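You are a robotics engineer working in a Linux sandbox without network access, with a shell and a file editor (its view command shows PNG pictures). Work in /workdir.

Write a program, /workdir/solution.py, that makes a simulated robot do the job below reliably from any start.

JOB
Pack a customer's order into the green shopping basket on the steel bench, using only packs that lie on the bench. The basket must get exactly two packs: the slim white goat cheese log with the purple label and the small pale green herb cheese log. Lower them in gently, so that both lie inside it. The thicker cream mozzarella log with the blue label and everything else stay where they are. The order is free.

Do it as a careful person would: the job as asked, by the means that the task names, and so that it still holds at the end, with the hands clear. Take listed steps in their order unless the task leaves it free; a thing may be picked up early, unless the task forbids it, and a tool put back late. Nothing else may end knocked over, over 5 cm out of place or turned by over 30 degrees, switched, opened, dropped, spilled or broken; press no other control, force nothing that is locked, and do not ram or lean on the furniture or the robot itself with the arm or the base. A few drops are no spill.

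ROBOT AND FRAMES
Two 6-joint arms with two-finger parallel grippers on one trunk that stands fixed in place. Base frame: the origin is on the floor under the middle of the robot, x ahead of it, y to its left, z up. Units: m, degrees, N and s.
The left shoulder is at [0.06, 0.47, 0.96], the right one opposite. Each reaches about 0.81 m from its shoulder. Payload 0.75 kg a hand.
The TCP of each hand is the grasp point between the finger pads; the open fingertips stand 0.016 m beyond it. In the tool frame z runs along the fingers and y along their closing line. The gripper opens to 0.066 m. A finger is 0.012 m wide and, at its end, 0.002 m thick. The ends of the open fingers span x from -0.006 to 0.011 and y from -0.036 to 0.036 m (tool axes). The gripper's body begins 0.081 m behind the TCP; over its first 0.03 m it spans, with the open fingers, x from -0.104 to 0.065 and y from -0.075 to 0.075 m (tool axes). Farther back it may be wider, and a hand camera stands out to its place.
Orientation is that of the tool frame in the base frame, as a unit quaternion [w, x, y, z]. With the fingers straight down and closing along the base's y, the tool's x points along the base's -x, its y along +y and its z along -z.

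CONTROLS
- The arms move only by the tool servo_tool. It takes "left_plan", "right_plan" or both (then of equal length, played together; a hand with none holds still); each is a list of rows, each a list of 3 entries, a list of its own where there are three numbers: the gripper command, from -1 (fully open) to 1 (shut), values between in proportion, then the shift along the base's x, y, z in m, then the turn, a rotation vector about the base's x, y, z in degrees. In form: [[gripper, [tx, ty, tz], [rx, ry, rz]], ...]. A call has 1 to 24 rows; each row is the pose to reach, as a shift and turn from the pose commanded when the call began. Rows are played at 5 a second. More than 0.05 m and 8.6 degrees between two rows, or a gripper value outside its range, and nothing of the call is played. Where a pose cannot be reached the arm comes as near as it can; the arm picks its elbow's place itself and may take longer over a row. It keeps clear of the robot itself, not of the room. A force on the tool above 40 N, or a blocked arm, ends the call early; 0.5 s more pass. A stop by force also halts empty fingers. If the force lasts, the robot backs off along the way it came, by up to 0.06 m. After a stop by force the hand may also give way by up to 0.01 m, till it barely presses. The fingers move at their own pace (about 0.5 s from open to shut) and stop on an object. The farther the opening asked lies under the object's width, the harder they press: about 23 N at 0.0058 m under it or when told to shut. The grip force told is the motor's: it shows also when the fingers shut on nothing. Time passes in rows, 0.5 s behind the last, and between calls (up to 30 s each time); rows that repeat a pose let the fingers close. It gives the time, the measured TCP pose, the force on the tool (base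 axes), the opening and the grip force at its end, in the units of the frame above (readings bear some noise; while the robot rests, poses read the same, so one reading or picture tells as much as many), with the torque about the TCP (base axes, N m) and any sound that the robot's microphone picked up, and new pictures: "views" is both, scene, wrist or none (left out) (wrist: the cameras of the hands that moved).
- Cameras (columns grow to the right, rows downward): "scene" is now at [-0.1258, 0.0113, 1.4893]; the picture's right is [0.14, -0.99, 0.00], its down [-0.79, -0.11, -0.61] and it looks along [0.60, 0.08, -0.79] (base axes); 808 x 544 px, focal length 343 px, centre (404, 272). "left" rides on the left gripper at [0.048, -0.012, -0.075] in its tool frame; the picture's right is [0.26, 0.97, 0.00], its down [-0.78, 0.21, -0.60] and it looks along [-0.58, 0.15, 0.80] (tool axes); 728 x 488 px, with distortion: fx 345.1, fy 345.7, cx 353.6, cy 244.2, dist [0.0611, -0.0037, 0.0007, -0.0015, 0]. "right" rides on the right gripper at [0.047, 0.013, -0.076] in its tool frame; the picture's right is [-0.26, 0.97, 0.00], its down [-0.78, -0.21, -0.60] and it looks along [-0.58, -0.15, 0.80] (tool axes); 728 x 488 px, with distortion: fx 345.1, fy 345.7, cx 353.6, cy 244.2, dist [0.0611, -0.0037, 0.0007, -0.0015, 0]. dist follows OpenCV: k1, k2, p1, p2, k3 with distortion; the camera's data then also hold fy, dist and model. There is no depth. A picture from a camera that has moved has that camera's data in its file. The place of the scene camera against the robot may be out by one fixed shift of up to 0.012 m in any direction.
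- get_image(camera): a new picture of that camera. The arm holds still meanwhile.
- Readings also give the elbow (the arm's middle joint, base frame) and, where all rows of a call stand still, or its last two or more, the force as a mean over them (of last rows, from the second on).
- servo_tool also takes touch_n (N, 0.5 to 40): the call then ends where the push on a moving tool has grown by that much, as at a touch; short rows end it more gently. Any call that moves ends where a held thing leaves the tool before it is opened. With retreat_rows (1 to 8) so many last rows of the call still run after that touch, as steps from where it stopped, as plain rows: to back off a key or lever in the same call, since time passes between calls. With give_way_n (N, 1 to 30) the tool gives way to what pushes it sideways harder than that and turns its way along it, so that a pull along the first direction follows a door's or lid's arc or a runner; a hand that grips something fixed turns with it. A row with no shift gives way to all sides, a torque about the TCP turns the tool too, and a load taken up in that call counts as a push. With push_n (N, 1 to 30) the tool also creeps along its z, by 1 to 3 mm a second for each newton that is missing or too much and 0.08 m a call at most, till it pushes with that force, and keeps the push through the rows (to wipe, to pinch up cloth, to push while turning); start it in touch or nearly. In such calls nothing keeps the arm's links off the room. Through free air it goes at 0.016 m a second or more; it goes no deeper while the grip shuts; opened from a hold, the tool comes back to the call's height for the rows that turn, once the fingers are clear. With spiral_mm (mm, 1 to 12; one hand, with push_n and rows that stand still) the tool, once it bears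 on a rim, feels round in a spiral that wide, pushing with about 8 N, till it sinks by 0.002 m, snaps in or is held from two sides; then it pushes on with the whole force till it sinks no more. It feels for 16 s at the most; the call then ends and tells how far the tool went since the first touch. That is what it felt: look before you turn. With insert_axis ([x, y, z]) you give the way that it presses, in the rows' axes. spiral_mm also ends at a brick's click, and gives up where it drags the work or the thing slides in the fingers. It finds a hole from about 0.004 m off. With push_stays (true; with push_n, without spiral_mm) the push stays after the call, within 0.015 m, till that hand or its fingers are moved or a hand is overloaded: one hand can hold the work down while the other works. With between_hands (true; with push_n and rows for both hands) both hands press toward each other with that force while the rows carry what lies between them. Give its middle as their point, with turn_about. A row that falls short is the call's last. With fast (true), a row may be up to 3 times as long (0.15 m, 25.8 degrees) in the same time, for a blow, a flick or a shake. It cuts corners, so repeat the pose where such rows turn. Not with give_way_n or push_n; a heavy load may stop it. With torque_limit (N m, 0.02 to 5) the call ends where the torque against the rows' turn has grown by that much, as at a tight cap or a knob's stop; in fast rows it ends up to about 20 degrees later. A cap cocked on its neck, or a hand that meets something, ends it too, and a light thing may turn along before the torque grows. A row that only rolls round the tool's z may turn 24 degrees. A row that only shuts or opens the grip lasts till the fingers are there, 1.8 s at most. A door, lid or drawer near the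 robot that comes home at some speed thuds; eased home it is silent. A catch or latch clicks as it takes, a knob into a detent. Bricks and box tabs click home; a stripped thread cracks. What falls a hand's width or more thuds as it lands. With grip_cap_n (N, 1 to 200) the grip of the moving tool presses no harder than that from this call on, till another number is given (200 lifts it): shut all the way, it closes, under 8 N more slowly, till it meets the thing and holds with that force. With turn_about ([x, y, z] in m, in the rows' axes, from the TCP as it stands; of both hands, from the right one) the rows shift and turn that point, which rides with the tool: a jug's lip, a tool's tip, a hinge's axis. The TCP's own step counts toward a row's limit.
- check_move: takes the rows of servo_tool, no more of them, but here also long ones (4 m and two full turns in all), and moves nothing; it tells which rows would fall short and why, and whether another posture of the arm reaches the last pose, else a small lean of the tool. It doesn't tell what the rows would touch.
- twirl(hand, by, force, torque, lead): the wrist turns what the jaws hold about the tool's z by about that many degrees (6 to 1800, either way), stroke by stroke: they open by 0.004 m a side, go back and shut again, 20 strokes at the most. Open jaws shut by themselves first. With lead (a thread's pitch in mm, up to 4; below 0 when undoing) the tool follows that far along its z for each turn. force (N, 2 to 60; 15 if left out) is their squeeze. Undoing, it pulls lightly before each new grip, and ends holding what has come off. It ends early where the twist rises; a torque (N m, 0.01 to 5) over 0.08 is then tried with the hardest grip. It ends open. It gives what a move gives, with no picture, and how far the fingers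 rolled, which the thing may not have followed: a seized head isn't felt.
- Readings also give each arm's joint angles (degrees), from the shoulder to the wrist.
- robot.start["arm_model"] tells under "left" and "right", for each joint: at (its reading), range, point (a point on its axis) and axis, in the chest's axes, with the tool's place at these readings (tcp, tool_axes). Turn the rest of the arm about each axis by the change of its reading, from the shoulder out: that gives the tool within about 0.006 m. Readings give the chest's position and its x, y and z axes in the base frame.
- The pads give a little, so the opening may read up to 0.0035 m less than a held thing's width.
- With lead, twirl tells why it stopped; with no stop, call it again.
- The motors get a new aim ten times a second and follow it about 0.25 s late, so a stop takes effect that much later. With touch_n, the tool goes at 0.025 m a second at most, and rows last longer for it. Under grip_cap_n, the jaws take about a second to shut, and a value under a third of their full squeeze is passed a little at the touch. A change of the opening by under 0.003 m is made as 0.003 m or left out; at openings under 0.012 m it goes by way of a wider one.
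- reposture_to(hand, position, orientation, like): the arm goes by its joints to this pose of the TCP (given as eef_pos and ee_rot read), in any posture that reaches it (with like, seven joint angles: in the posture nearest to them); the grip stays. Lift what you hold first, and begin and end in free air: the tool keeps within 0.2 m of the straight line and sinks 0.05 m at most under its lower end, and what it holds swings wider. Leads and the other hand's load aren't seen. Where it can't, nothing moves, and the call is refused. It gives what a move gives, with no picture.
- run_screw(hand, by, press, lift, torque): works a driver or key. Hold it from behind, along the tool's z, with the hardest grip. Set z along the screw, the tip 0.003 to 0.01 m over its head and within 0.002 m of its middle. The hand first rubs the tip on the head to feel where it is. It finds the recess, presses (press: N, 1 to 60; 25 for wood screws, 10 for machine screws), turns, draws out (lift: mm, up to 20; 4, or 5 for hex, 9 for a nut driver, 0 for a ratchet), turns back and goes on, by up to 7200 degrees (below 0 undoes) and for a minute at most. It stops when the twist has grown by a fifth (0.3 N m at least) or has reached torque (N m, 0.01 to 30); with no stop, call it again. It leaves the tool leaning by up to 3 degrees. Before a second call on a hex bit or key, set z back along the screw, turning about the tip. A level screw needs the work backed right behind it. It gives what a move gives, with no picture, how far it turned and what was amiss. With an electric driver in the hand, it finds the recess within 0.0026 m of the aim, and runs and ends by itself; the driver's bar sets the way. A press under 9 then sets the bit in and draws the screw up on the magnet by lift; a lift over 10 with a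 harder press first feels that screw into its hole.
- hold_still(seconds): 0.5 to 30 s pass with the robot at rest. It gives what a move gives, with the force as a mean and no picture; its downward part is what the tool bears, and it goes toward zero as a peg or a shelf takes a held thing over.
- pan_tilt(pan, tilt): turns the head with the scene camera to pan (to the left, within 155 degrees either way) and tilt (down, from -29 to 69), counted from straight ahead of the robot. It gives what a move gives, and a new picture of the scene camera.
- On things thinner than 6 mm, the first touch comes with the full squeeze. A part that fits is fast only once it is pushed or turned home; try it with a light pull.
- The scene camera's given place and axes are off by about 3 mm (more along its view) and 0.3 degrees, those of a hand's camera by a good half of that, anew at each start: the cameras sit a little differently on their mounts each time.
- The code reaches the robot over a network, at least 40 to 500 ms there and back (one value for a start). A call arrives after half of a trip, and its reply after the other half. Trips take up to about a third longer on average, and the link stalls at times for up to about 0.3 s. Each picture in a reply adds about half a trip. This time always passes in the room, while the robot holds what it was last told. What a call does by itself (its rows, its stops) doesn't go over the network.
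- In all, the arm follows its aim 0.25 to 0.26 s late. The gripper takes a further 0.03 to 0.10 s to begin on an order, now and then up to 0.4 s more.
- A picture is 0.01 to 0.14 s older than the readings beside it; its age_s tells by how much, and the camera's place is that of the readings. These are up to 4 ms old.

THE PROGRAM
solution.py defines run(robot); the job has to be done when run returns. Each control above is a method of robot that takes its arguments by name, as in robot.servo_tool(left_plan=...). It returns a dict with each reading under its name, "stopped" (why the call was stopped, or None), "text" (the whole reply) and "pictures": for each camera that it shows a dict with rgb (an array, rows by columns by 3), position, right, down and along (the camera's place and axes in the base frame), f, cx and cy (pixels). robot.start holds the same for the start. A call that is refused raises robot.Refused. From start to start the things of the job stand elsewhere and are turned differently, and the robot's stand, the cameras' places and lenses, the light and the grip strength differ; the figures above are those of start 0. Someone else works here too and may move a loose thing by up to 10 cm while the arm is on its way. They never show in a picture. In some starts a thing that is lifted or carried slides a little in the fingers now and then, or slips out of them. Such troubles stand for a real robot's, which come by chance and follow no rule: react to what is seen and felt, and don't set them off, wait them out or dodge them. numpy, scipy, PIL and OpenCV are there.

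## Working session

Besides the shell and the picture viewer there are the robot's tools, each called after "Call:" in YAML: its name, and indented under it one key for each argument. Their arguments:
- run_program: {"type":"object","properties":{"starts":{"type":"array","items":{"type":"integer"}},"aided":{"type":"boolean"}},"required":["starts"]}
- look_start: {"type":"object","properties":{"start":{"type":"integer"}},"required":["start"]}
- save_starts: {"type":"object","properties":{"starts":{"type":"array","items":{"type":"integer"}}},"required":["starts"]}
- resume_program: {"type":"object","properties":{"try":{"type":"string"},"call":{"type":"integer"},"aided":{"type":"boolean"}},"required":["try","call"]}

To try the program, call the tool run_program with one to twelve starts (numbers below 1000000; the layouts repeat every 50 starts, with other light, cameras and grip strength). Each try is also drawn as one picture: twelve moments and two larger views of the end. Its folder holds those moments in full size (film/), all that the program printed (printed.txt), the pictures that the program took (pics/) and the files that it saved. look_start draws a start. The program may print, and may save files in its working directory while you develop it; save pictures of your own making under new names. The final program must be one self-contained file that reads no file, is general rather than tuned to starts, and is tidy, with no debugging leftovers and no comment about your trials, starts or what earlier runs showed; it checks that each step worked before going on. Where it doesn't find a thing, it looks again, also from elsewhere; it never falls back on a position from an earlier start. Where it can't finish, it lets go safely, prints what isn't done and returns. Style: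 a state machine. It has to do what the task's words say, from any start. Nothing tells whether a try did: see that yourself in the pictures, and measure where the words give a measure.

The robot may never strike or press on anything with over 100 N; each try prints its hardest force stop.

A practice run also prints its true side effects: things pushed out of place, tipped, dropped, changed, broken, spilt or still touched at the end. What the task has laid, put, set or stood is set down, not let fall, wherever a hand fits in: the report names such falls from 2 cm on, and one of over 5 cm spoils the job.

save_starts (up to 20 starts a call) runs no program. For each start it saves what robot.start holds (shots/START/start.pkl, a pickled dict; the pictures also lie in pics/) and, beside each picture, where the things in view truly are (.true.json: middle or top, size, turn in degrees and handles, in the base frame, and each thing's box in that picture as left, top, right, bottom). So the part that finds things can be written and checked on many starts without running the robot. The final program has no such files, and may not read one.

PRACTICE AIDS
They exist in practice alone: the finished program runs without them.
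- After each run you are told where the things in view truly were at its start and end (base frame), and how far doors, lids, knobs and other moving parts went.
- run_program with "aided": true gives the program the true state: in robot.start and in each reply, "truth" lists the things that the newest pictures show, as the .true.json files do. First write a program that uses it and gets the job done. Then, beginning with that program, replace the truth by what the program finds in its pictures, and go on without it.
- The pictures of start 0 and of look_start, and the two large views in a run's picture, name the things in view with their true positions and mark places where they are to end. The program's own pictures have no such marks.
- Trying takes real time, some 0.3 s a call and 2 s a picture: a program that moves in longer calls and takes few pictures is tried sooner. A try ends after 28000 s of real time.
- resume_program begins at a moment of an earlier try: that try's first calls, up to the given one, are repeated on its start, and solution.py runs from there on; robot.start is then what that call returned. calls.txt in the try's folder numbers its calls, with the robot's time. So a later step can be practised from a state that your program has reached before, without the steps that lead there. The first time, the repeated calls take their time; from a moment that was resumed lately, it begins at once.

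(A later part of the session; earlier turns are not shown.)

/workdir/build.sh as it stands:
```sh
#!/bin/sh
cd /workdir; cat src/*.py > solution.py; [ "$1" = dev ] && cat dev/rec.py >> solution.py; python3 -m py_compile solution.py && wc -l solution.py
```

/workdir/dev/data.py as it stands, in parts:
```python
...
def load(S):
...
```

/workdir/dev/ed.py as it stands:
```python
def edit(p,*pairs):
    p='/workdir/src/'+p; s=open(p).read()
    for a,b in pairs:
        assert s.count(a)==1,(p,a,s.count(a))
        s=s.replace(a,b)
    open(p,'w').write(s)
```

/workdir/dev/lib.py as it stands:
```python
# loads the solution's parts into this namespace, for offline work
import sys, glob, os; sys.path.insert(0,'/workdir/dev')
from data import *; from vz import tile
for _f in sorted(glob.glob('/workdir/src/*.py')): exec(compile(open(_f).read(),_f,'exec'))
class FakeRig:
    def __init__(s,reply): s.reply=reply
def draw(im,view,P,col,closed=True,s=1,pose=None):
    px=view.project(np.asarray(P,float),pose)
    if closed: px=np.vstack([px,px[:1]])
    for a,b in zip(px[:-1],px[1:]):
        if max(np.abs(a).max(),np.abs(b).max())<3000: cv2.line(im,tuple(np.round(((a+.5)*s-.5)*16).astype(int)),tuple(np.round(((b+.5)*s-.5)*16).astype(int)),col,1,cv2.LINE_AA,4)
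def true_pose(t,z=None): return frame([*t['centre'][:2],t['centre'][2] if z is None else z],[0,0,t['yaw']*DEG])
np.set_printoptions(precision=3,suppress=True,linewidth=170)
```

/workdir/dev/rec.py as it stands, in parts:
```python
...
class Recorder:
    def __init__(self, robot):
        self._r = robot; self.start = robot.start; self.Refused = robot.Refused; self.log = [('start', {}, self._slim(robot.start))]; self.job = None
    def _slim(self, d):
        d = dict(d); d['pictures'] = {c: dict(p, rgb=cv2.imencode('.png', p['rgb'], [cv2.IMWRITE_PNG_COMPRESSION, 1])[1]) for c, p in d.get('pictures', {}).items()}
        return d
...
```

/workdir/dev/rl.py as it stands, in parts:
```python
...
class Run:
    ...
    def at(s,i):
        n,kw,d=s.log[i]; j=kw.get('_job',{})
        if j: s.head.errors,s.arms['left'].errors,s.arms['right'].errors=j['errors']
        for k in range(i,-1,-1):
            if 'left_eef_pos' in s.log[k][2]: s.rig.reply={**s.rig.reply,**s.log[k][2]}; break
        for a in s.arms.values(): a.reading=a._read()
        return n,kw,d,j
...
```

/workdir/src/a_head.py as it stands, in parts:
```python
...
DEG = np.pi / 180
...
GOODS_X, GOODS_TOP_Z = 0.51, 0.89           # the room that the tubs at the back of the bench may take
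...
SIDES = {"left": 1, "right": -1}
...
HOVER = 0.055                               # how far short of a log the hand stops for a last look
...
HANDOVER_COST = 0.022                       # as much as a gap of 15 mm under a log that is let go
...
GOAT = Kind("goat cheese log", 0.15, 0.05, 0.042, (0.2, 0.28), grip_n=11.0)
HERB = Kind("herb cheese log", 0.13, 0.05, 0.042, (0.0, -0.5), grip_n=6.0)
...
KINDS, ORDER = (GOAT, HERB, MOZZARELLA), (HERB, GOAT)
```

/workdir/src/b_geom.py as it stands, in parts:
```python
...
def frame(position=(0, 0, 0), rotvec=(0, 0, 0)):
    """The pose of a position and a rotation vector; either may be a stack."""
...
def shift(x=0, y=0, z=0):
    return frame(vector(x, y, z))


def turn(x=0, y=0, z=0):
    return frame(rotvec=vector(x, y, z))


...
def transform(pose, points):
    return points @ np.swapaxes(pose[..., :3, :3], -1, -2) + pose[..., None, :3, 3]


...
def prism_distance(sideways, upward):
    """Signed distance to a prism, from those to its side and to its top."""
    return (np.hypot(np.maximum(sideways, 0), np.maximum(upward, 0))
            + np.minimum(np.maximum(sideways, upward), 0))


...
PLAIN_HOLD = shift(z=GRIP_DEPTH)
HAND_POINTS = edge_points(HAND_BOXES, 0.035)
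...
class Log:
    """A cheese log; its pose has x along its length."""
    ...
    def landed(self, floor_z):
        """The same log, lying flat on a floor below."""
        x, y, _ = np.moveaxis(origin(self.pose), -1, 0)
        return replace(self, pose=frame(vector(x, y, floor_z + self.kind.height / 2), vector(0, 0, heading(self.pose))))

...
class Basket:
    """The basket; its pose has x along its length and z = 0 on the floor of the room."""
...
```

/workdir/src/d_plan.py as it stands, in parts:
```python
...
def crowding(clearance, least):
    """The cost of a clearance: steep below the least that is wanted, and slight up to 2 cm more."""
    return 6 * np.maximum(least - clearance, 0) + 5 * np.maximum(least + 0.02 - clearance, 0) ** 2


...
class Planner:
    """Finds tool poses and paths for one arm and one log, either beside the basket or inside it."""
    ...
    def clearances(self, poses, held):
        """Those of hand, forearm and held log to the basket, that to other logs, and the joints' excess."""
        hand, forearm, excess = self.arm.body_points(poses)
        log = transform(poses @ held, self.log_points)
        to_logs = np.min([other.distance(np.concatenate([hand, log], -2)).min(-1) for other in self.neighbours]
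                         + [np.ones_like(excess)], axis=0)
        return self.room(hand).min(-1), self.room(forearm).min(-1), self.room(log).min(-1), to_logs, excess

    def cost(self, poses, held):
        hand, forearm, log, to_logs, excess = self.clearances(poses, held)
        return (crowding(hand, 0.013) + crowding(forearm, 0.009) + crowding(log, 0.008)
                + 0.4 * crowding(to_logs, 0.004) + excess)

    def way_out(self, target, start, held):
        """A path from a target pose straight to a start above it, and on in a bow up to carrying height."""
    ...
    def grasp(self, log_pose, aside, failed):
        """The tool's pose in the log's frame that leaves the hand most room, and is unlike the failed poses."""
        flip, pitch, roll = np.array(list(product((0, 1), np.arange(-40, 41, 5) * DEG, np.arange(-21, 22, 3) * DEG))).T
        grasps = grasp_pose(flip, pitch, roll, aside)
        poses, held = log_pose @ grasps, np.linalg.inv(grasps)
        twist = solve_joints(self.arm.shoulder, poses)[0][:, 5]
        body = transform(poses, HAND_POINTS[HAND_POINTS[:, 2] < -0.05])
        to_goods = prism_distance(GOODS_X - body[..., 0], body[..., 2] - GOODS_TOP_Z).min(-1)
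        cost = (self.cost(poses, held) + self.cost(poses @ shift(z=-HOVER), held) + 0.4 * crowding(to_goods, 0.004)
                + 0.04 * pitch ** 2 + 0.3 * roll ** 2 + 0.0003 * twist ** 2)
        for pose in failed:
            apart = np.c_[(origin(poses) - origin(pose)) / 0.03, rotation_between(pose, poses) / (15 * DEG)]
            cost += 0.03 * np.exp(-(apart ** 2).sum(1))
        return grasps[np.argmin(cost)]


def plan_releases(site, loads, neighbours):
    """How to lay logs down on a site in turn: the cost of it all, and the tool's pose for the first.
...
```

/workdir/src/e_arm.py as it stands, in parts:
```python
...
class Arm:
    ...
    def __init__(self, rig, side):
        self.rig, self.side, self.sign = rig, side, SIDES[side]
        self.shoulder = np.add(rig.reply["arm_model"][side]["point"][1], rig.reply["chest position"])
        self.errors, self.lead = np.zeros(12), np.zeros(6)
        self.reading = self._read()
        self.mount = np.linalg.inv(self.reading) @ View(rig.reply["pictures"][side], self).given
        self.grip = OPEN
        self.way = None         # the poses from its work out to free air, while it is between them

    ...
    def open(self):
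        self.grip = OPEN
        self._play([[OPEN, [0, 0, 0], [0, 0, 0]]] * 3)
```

Call:
run_program:
  starts: [5,8,0,6]
  aided: true

```text
start 5: the program ran to its end; ended at 206 s after 117 calls; force stops 0; side effects: none; picture: runs/014_start5/film.png
truly, at the start (base frame, m): goat log pack middle [0.415, 0.471, 0.821], turned 10.0 degrees; shopping basket middle [0.451, 0.021, 0.915], turned 2.0 degrees; herb log pack middle [0.383, -0.269, 0.821], turned -11.0 degrees; mozzarella log pack middle [0.39, -0.44, 0.825], turned 0.0 degrees; tub lid middle [0.58, -0.51, 0.86], turned -80.0 degrees; tub lid middle [0.57, -0.38, 0.851], turned -90.0 degrees; grated parmesan tub middle [0.58, -0.51, 0.831], turned -80.0 degrees; herb feta tub middle [0.57, -0.38, 0.826], turned -90.0 degrees; tub lid middle [0.57, -0.65, 0.858], turned -90.0 degrees; fresh cut baby swiss wedge middle [0.578, 0.441, 0.818], turned -80.0 degrees; tub lid middle [0.575, -0.25, 0.885], turned -90.0 degrees
truly, at the end (base frame, m): goat log pack middle [0.367, 0.045, 0.825], turned 41.0 degrees; shopping basket middle [0.451, 0.021, 0.915], turned 2.0 degrees; herb log pack middle [0.422, -0.012, 0.825], turned 46.0 degrees; mozzarella log pack middle [0.39, -0.44, 0.825], turned 0.0 degrees
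truly, parts that move: shopping basket left handle turns from 90 (shut) to -12 (open) degrees: 90 at the start, 90 to 90 on the way, 90 at the end; deli scale tare button slides from 0 (shut) to 2 (open) mm: -0 at the start, -0 to -0 on the way, -0 at the end; shopping basket right handle turns from 90 (shut) to -12 (open) degrees: 90 at the start, 90 to 90 on the way, 90 at the end; sealer switch turns from -22 (shut) to 22 (open) degrees: -22 at the start, -22 to -22 on the way, -22 at the end
appr46 rele74 appr82 rele110 fini118 t=204

start 8: the program ran to its end; ended at 201 s after 117 calls; force stops 0; side effects: none; picture: runs/014_start8/film.png
truly, at the start (base frame, m): goat log pack middle [0.364, 0.363, 0.821], turned -57.0 degrees; shopping basket middle [0.42, -0.02, 0.915], turned -90.0 degrees; herb log pack middle [0.419, -0.387, 0.821], turned 7.0 degrees; shopping basket right handle middle [0.421, -0.182, 1.034], turned to 90.0 degrees (shut 90.0, open -12.0); mozzarella log pack middle [0.39, -0.49, 0.825], turned 0.0 degrees; shopping basket left handle middle [0.421, 0.142, 1.034], turned to 90.0 degrees (shut 90.0, open -12.0); tub lid middle [0.57, -0.43, 0.851], turned -90.0 degrees; tub lid middle [0.58, -0.56, 0.86], turned -80.0 degrees; tub lid middle [0.575, -0.3, 0.885], turned -90.0 degrees; herb feta tub middle [0.57, -0.43, 0.826], turned -90.0 degrees; grated parmesan tub middle [0.58, -0.56, 0.831], turned -80.0 degrees; spare price tag middle [0.56, 0.52, 0.801], turned -90.0 degrees; fresh cut baby swiss wedge middle [0.578, 0.391, 0.818], turned -80.0 degrees; expired brined feta tub middle [0.575, -0.3, 0.843], turned -90.0 degrees
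truly, at the end (base frame, m): goat log pack middle [0.415, 0.048, 0.825], turned -90.0 degrees; shopping basket middle [0.42, -0.02, 0.915], turned -90.0 degrees; herb log pack middle [0.402, -0.093, 0.825], turned 1.0 degrees; mozzarella log pack middle [0.39, -0.49, 0.825], turned 0.0 degrees; shopping basket right handle middle [0.421, -0.182, 1.034], turned to 90.0 degrees (shut 90.0, open -12.0)
truly, parts that move: shopping basket right handle turns from 90 (shut) to -12 (open) degrees: 90 at the start, 90 to 90 on the way, 90 at the end; shopping basket left handle turns from 90 (shut) to -12 (open) degrees: 90 at the start, 90 to 90 on the way, 90 at the end; deli scale tare button slides from 0 (shut) to 2 (open) mm: -0 at the start, -0 to -0 on the way, -0 at the end; sealer switch turns from -22 (shut) to 22 (open) degrees: -22 at the start, -22 to -22 on the way, -22 at the end; print button slides from 0 (shut) to 3 (open) mm: -0 at the start, -0 to -0 on the way, -0 at the end; printer switch turns from -22 (shut) to 22 (open) degrees: -22 at the start, -22 to -22 on the way, -22 at the end
appr46 rele74 appr82 rele110 fini118 t=200

start 0: the program ran to its end; ended at 247 s after 137 calls; force stops 0; side effects: herb log pack was let fall 2 cm into its place; picture: runs/014_start0/film.png
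truly, at the start (base frame, m): goat log pack middle [0.38, 0.35, 0.821], turned -73.0 degrees; shopping basket middle [0.528, -0.031, 0.915], turned -179.0 degrees; herb log pack middle [0.436, -0.387, 0.821], turned -34.0 degrees; mozzarella log pack middle [0.49, -0.49, 0.825], turned 0.0 degrees
truly, at the end (base frame, m): goat log pack middle [0.444, -0.048, 0.825], turned -87.0 degrees; shopping basket middle [0.528, -0.031, 0.915], turned -179.0 degrees; herb log pack middle [0.523, -0.065, 0.825], turned 86.0 degrees; mozzarella log pack middle [0.49, -0.49, 0.825], turned 0.0 degrees
truly, parts that move: shopping basket right handle turns from 90 (shut) to -12 (open) degrees: 90 at the start, 90 to 90 on the way, 90 at the end; shopping basket left handle turns from 90 (shut) to -12 (open) degrees: 90 at the start, 90 to 90 on the way, 90 at the end; deli scale tare button slides from 0 (shut) to 2 (open) mm: -0 at the start, -0 to -0 on the way, -0 at the end
appr46 rele74 appr82 hand100 rele130 fini138 t=245

start 6: the program ran to its end; ended at 262 s after 131 calls; force stops 0; side effects: none; picture: runs/014_start6/film.png
truly, at the start (base frame, m): goat log pack middle [0.428, 0.331, 0.821], turned -148.0 degrees; shopping basket middle [0.432, -0.025, 0.915], turned 0.0 degrees; herb log pack middle [0.49, -0.258, 0.821], turned 34.0 degrees; mozzarella log pack middle [0.44, -0.44, 0.825], turned 0.0 degrees; tub lid middle [0.63, -0.51, 0.86], turned -80.0 degrees; tub lid middle [0.62, -0.38, 0.851], turned -90.0 degrees
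truly, at the end (base frame, m): goat log pack middle [0.389, 0.001, 0.825], turned 138.0 degrees; shopping basket middle [0.432, -0.025, 0.915], turned 0.0 degrees; herb log pack middle [0.328, -0.057, 0.825], turned -44.0 degrees; mozzarella log pack middle [0.44, -0.44, 0.825], turned 0.0 degrees
truly, parts that move: shopping basket left handle turns from 90 (shut) to -12 (open) degrees: 90 at the start, 90 to 90 on the way, 90 at the end; shopping basket right handle turns from 90 (shut) to -12 (open) degrees: 90 at the start, 90 to 90 on the way, 90 at the end; sealer switch turns from -22 (shut) to 22 (open) degrees: -22 at the start, -22 to -22 on the way, -22 at the end; deli scale tare button slides from 0 (shut) to 2 (open) mm: -0 at the start, -0 to -0 on the way, -0 at the end
[50] the herb cheese log isn't under the hand
appr46 reco51 appr60 rele88 appr96 rele124 fini132 t=260
```

```bash
cd /workdir && cat > /tmp/t29.py <<'E'
exec(open('/workdir/dev/rl.py').read())
from multiprocessing import Pool
r=Run('014_start0'); r.at(40); L,R=r.arms['left'],r.arms['right']
def truths(s):
    T={}
    for f in glob.glob(f'/workdir/shots/{s}/pics/*.true.json'):
        d=json.load(open(f)); d=d if isinstance(d,list) else d.get('things',d)
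        for t in d: T[t['name']]=t
    return T
def plan(B,arms,held=PLAIN_HOLD):
    out=[]; lying=[]; loads=[(a,k,held) for a,k in zip(arms,ORDER)]; tot=None
    while loads:
        c,tool=plan_releases(B.inside,loads,lying); a,k,h=loads.pop(0); tot=tot or c
        cl=Planner(a,k,B.room_inside,lying).clearances(tool,h); log=tool@h
        out.append('%s%s gap%2.0f tilt%2.0f/%2.0f h%2.0f f%2.0f l%2.0f'%(k.name[0],a.side[0],(log[2,3]-.825)*1e3,abs(np.arcsin(log[2,0]))/DEG,abs(np.arcsin(log[2,1]))/DEG,*[x*1e3 for x in cl[:3]])); lying.append(Log(k,log).landed(.804))
    return tot,out
def one(s):
    b=truths(s)['shopping basket']; B=Basket(true_pose(b,0))
    res=[(c+HANDOVER_COST*(arms!=(R,L)),o) for arms in ((R,L),(R,R),(L,L)) for c,o in [plan(B,arms)]]
    c,o=min(res); return '%2d b(%.2f %.2f %4d) %.3f %s   [plain %s]'%(s,*b['centre'][:2],b['yaw'],c,' | '.join(o),' '.join(x[:8] for x in res[0][1]))
if __name__=='__main__': print('\n'.join(Pool(2).map(one,[0,1,2,3,4,5,6,9,11,15,18,19])))
E
time OMP_NUM_THREADS=1 OPENBLAS_NUM_THREADS=1 python3 /tmp/t29.py
```

```text
 0 b(0.53 -0.03 -179) 0.111 hr gap18 tilt 1/16 h19 f 9 l 9 | gr gap14 tilt 3/ 4 h15 f 9 l15   [plain hr gap18 gl gap34]
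 1 b(0.42 -0.02  -90) 0.023 hr gap 0 tilt 1/ 0 h30 f23 l26 | gl gap 0 tilt 3/ 3 h31 f19 l27   [plain hr gap 0 gl gap 0]
 2 b(0.42 0.03  -90) 0.023 hr gap 0 tilt 1/ 1 h32 f15 l32 | gl gap 0 tilt 1/ 0 h32 f25 l27   [plain hr gap 0 gl gap 0]
 3 b(0.42 -0.07  -90) 0.043 hr gap 0 tilt 0/ 1 h29 f29 l23 | gl gap12 tilt 4/ 0 h14 f 9 l16   [plain hr gap 0 gl gap12]
 4 b(0.47 -0.02  -90) 0.042 hr gap 0 tilt 3/ 1 h29 f15 l33 | gl gap 9 tilt 6/ 0 h13 f 9 l14   [plain hr gap 0 gl gap 9]
 5 b(0.45 0.02    2) 0.046 hr gap 7 tilt 1/ 3 h14 f 9 l 9 | gl gap 0 tilt 9/12 h31 f 9 l18   [plain hr gap 7 gl gap 0]
 6 b(0.43 -0.03    0) 0.038 hr gap 0 tilt 1/ 9 h29 f10 l24 | gl gap 3 tilt 2/ 6 h15 f 9 l 9   [plain hr gap 0 gl gap 3]
 9 b(0.47 -0.07  -90) 0.049 hr gap 0 tilt 2/ 2 h24 f21 l16 | gr gap 0 tilt 5/ 4 h31 f14 l32   [plain hr gap 0 gl gap27]
11 b(0.45 -0.11    3) 0.044 hr gap 0 tilt 2/ 1 h28 f33 l29 | gr gap 0 tilt 2/ 0 h32 f28 l34   [plain hr gap 0 gl gap45]
15 b(0.44 -0.04    3) 0.048 hr gap 0 tilt 0/ 4 h25 f24 l27 | gr gap 0 tilt 1/ 6 h23 f16 l24   [plain hr gap 0 gl gap16]
18 b(0.41 -0.05  176) 0.038 hr gap 0 tilt 8/ 4 h27 f18 l41 | gl gap 5 tilt 2/ 5 h16 f 9 l 9   [plain hr gap 0 gl gap 5]
19 b(0.42 -0.01 -177) 0.033 hr gap 0 tilt 5/ 7 h25 f10 l34 | gl gap 0 tilt10/ 5 h21 f12 l14   [plain hr gap 0 gl gap 0]
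real	0m50.165s
user	1m22.551s
sys	0m14.732s
```

```bash
cd /workdir && cat > /tmp/t30.py <<'E'
src=open('/tmp/t29.py').read().split("if __name__")[0]; exec(src)
b=truths(0)['shopping basket']; B=Basket(true_pose(b,0))
def mk(h,f,l):
    def cost(self, poses, held):
        hand, forearm, log, to_logs, excess = self.clearances(poses, held)
        return (crowding(hand, h) + crowding(forearm, f) + crowding(log, l)+ 0.4 * crowding(to_logs, 0.004) + excess)
    Planner.cost=cost
for m in ((.013,.009,.008),(.012,.007,.007),(.011,.006,.006)):
    mk(*m); print(m,plan(B,(R,R)))
mk(.013,.009,.008)
for nm,h in (('deep10',shift(z=.01)),('pitch15',shift(z=.004)@turn(y=.26)),('pitch-15',shift(z=.004)@turn(y=-.26))): print(nm,plan(B,(R,R),h))
E
time OMP_NUM_THREADS=1 OPENBLAS_NUM_THREADS=1 python3 /tmp/t30.py
```

```text
(0.013, 0.009, 0.008) (np.float64(0.08855201911315434), ['hr gap18 tilt 1/16 h19 f 9 l 9', 'gr gap14 tilt 3/ 4 h15 f 9 l15'])
(0.012, 0.007, 0.007) (np.float64(0.07950864716615383), ['hr gap13 tilt 1/16 h17 f 7 l 8', 'gr gap13 tilt 2/ 4 h14 f 7 l14'])
(0.011, 0.006, 0.006) (np.float64(0.07114760330241547), ['hr gap 7 tilt 2/ 2 h11 f 6 l14', 'gr gap14 tilt 1/18 h31 f 6 l12'])
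deep10 (np.float64(0.06763564841998394), ['hr gap12 tilt 1/15 h19 f 9 l 9', 'gr gap 8 tilt 3/ 3 h14 f 9 l17'])
pitch15 (np.float64(0.09378479404564548), ['hr gap19 tilt 4/14 h15 f 9 l 9', 'gr gap15 tilt 9/ 3 h13 f 9 l 8'])
pitch-15 (np.float64(0.0933802282328737), ['hr gap18 tilt16/15 h19 f 9 l10', 'gr gap14 tilt17/ 3 h14 f 9 l10'])
real	0m14.728s
user	0m12.648s
sys	0m2.063s
```

```bash
cd /workdir && python3 - <<'E'
exec(open('/workdir/dev/ed.py').read())
edit('d_plan.py',('crowding(hand, 0.013) + crowding(forearm, 0.009) + crowding(log, 0.008)','crowding(hand, 0.012) + crowding(forearm, 0.007) + crowding(log, 0.007)'))
E
cat > /tmp/t31.py <<'E'
src=open('/tmp/t29.py').read().split("if __name__")[0]; exec(src)
def one(args):
    bx,by,byaw,x,yaw,gap,sign=args
    B=Basket(frame((bx,by,0),(0,0,byaw*DEG))); k=HERB if sign<0 else GOAT; arm=R if sign<0 else L
    half=.15 if byaw==0 else .215; ext=k.length/2*abs(np.sin(yaw*DEG))+.025*abs(np.cos(yaw*DEG))
    pose=frame((x,by+sign*(half+ext+gap),.821),(0,0,yaw*DEG)); P=Planner(arm,k,B.room_outside,[])
    g=P.grasp(pose,0,[]); t=pose@g; c=P.clearances(t,np.linalg.inv(g))
    body=transform(t,HAND_POINTS[HAND_POINTS[:,2]<-.05]); tg=prism_distance(GOODS_X-body[...,0],body[...,2]-GOODS_TOP_Z).min()
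    try: w=P.way_out(t,t@shift(z=-HOVER),np.linalg.inv(g)); cw=P.clearances(w[1:],np.linalg.inv(g)); ws='h%2.0f f%2.0f l%2.0f ex%.2f'%(cw[0].min()*1e3,cw[1].min()*1e3,cw[2].min()*1e3,cw[4].max())
    except Setback as e: ws='NO WAY'
    return 'b%3d %s x%.2f yaw%4d gap%2.0f: pitch%3.0f roll%3.0f h%3.0f f%3.0f goods%3.0f ex%.2f | %s'%(byaw,k.name[0],x,yaw,gap*1e3,np.arcsin(g[0,2])/DEG,np.arcsin(g[2,1])/DEG,c[0]*1e3,c[1]*1e3,tg*1e3,c[4],ws)
cases=[(.45,.02,by,x,yaw,gap,-1) for by in (0,90) for x in (.3,.42,.54) for yaw in (0,-15,35,90) for gap in (0,)]+[(.45,-.07,0,x,yaw,0,1) for x in (.3,.45,.6) for yaw in (0,45,-45)]+[(.45,.02,0,.4,0,-.015,-1),(.45,.02,0,.4,20,-.015,-1)]
print('\n'.join(Pool(2).map(one,cases)))
E
time OMP_NUM_THREADS=1 OPENBLAS_NUM_THREADS=1 python3 /tmp/t31.py
```

```text
b  0 h x0.30 yaw   0 gap 0: pitch  5 roll 21 h 11 f 53 goods116 ex0.00 | h16 f82 l51 ex0.00
b  0 h x0.30 yaw -15 gap 0: pitch-30 roll  9 h 12 f 51 goods 52 ex0.00 | h15 f62 l54 ex0.00
b  0 h x0.30 yaw  35 gap 0: pitch 15 roll  3 h 24 f 56 goods137 ex0.00 | h13 f77 l44 ex0.00
b  0 h x0.30 yaw  90 gap 0: pitch  5 roll  0 h 37 f 35 goods134 ex0.00 | h25 f57 l30 ex0.00
b  0 h x0.42 yaw   0 gap 0: pitch  0 roll 21 h 11 f 56 goods 15 ex0.00 | h17 f76 l52 ex0.00
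b  0 h x0.42 yaw -15 gap 0: pitch-10 roll-15 h 14 f 57 goods 14 ex0.00 | h13 f74 l49 ex0.00
b  0 h x0.42 yaw  35 gap 0: pitch 15 roll  3 h 21 f 49 goods 34 ex0.00 | h13 f69 l44 ex0.00
b  0 h x0.42 yaw  90 gap 0: pitch  5 roll  0 h 37 f 35 goods 14 ex0.00 | h25 f51 l30 ex0.00
b  0 h x0.54 yaw   0 gap 0: pitch  0 roll 21 h 11 f 54 goods-19 ex0.00 | h17 f75 l53 ex0.00
b  0 h x0.54 yaw -15 gap 0: pitch  0 roll 18 h 14 f 58 goods-15 ex0.00 | h14 f76 l49 ex0.00
b  0 h x0.54 yaw  35 gap 0: pitch 20 roll  0 h 22 f 51 goods-10 ex0.00 | h15 f68 l44 ex0.00
b  0 h x0.54 yaw  90 gap 0: pitch 10 roll  0 h 44 f 56 goods -1 ex0.00 | h34 f68 l35 ex0.00
b 90 h x0.30 yaw   0 gap 0: pitch 15 roll  0 h 18 f 33 goods164 ex0.00 | h18 f62 l35 ex0.00
b 90 h x0.30 yaw -15 gap 0: pitch 20 roll  0 h 17 f 39 goods165 ex0.00 | h17 f65 l57 ex0.00
b 90 h x0.30 yaw  35 gap 0: pitch 15 roll  3 h 25 f 82 goods137 ex0.00 | h14 f103 l44 ex0.00
b 90 h x0.30 yaw  90 gap 0: pitch -0 roll  0 h 34 f 35 goods134 ex0.00 | h22 f55 l42 ex0.00
b 90 h x0.42 yaw   0 gap 0: pitch  0 roll 21 h 11 f 54 goods 15 ex0.00 | h17 f75 l51 ex0.00
b 90 h x0.42 yaw -15 gap 0: pitch-10 roll-15 h 14 f 56 goods 14 ex0.00 | h13 f73 l49 ex0.00
b 90 h x0.42 yaw  35 gap 0: pitch 15 roll  3 h 21 f 50 goods 34 ex0.00 | h13 f67 l44 ex0.00
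b 90 h x0.42 yaw  90 gap 0: pitch  5 roll  0 h 37 f 36 goods 14 ex0.00 | h25 f49 l33 ex0.00
b 90 h x0.54 yaw   0 gap 0: pitch  0 roll 21 h 11 f 53 goods-19 ex0.00 | h17 f75 l53 ex0.00
b 90 h x0.54 yaw -15 gap 0: pitch  0 roll 18 h 14 f 57 goods-15 ex0.00 | h14 f75 l50 ex0.00
b 90 h x0.54 yaw  35 gap 0: pitch 20 roll  0 h 22 f 52 goods-10 ex0.00 | h15 f66 l47 ex0.00
b 90 h x0.54 yaw  90 gap 0: pitch 10 roll  0 h 44 f 57 goods -1 ex0.00 | h30 f67 l24 ex0.00
b  0 g x0.30 yaw   0 gap 0: pitch 10 roll-21 h 12 f 57 goods127 ex0.00 | h16 f86 l50 ex0.00
b  0 g x0.30 yaw  45 gap 0: pitch -5 roll  0 h 25 f 37 goods114 ex0.00 | h16 f56 l44 ex0.00
b  0 g x0.30 yaw -45 gap 0: pitch 15 roll -3 h 29 f 72 goods141 ex0.00 | h20 f93 l34 ex0.00
b  0 g x0.45 yaw   0 gap 0: pitch  0 roll-21 h 11 f 56 goods 15 ex0.00 | h17 f77 l48 ex0.00
b  0 g x0.45 yaw  45 gap 0: pitch -5 roll -3 h 29 f 44 goods  6 ex0.00 | h15 f58 l38 ex0.00
b  0 g x0.45 yaw -45 gap 0: pitch 15 roll -3 h 29 f 68 goods  9 ex0.00 | h20 f88 l35 ex0.00
b  0 g x0.60 yaw   0 gap 0: pitch 10 roll-21 h 10 f 54 goods-26 ex0.00 | h15 f74 l53 ex0.00
b  0 g x0.60 yaw  45 gap 0: pitch  0 roll-12 h 35 f 57 goods-11 ex0.00 | h19 f67 l40 ex0.00
b  0 g x0.60 yaw -45 gap 0: pitch 15 roll  6 h 43 f 77 goods-13 ex0.00 | h38 f92 l51 ex0.00
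b  0 h x0.40 yaw   0 gap-15: pitch  0 roll 21 h -4 f 42 goods 16 ex0.00 | NO WAY
b  0 h x0.40 yaw  20 gap-15: pitch 20 roll 18 h 14 f 68 goods 52 ex0.00 | h21 f91 l38 ex0.00
real	0m22.884s
user	0m32.253s
sys	0m7.296s
```

```bash
cd /workdir && python3 - <<'E'
exec(open('/workdir/dev/ed.py').read())
edit('d_plan.py',('np.arange(-21, 22, 3) * DEG','np.arange(-27, 28, 3) * DEG'))
import pickle
d=pickle.load(open('runs/013_start5/log.pkl','rb'))[0][2]
am={s:{'point':[None,list(map(float,d['arm_model'][s]['point'][1]))]} for s in ('left','right')}; print(am)
s=open('dev/rec.py').read()
s=s.replace("self._r = robot; self.start = robot.start; self.Refused = robot.Refused; self.log = [('start', {}, self._slim(robot.start))]; self.job = None",
"""self._r = robot; self.start = dict(robot.start); self.Refused = robot.Refused; self.job = None
        if 'arm_model' not in self.start or 'left' not in self.start.get('pictures', {}):
            self.start = dict(robot.hold_still(seconds=0.5)); self.start['arm_model'] = %r
            self.start['pictures'] = {c: robot.get_image(camera=c)['pictures'][c] for c in SIDES}
        self.log = [('start', {}, self._slim(self.start))]"""%am)
open('dev/rec.py','w').write(s)
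E
./build.sh dev; sed -n 50,56p runs/013_start5/calls.txt | cut -c1-150
```

```text
{'left': {'point': [None, [0.06, 0.47, 0.0]]}, 'right': {'point': [None, [0.06, -0.47, 0.0]]}}
1461 solution.py
50 83.9 s servo_tool
51 85.0 s servo_tool
52 87.8 s servo_tool
53 90.6 s servo_tool
54 90.8 s get_image
55 95.1 s servo_tool
56 106.5 s servo_tool
```

Call:
resume_program:
  try: "013_start5"
  call: 52
  aided: true

```text
start 5: the program ran to its end; ended at 295 s after 124 calls; force stops 0; side effects: none; picture: runs/015_start5/film.png
truly, at the start (base frame, m): goat log pack middle [0.415, 0.471, 0.821], turned 10.0 degrees; shopping basket middle [0.451, 0.021, 0.915], turned 2.0 degrees; herb log pack middle [0.383, -0.269, 0.821], turned -11.0 degrees; mozzarella log pack middle [0.39, -0.44, 0.825], turned 0.0 degrees; tub lid middle [0.58, -0.51, 0.86], turned -80.0 degrees; tub lid middle [0.57, -0.38, 0.851], turned -90.0 degrees; grated parmesan tub middle [0.58, -0.51, 0.831], turned -80.0 degrees; herb feta tub middle [0.57, -0.38, 0.826], turned -90.0 degrees; tub lid middle [0.57, -0.65, 0.858], turned -90.0 degrees; fresh cut baby swiss wedge middle [0.578, 0.441, 0.818], turned -80.0 degrees; tub lid middle [0.575, -0.25, 0.885], turned -90.0 degrees
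truly, at the end (base frame, m): goat log pack middle [0.503, 0.045, 0.825], turned -35.0 degrees; shopping basket middle [0.451, 0.021, 0.915], turned 2.0 degrees; herb log pack middle [0.413, -0.014, 0.825], turned -111.0 degrees; mozzarella log pack middle [0.39, -0.44, 0.825], turned 0.0 degrees
truly, parts that move: shopping basket left handle turns from 90 (shut) to -12 (open) degrees: 90 at the start, 90 to 90 on the way, 90 at the end; deli scale tare button slides from 0 (shut) to 2 (open) mm: -0 at the start, -0 to -0 on the way, -0 at the end; shopping basket right handle turns from 90 (shut) to -12 (open) degrees: 90 at the start, 90 to 90 on the way, 90 at the end; sealer switch turns from -22 (shut) to 22 (open) degrees: -22 at the start, -22 to -22 on the way, -22 at the end; printer switch turns from -22 (shut) to 22 (open) degrees: -22 at the start, -22 to -22 on the way, -22 at the end; printer lid turns from 0 (shut) to 80 (open) degrees: -0 at the start, -0 to -0 on the way, -0 at the end; print button slides from 0 (shut) to 3 (open) mm: -0 at the start, -0 to -0 on the way, -0 at the end
appr49 rele78 appr86 rele114 fini122 t=293
```

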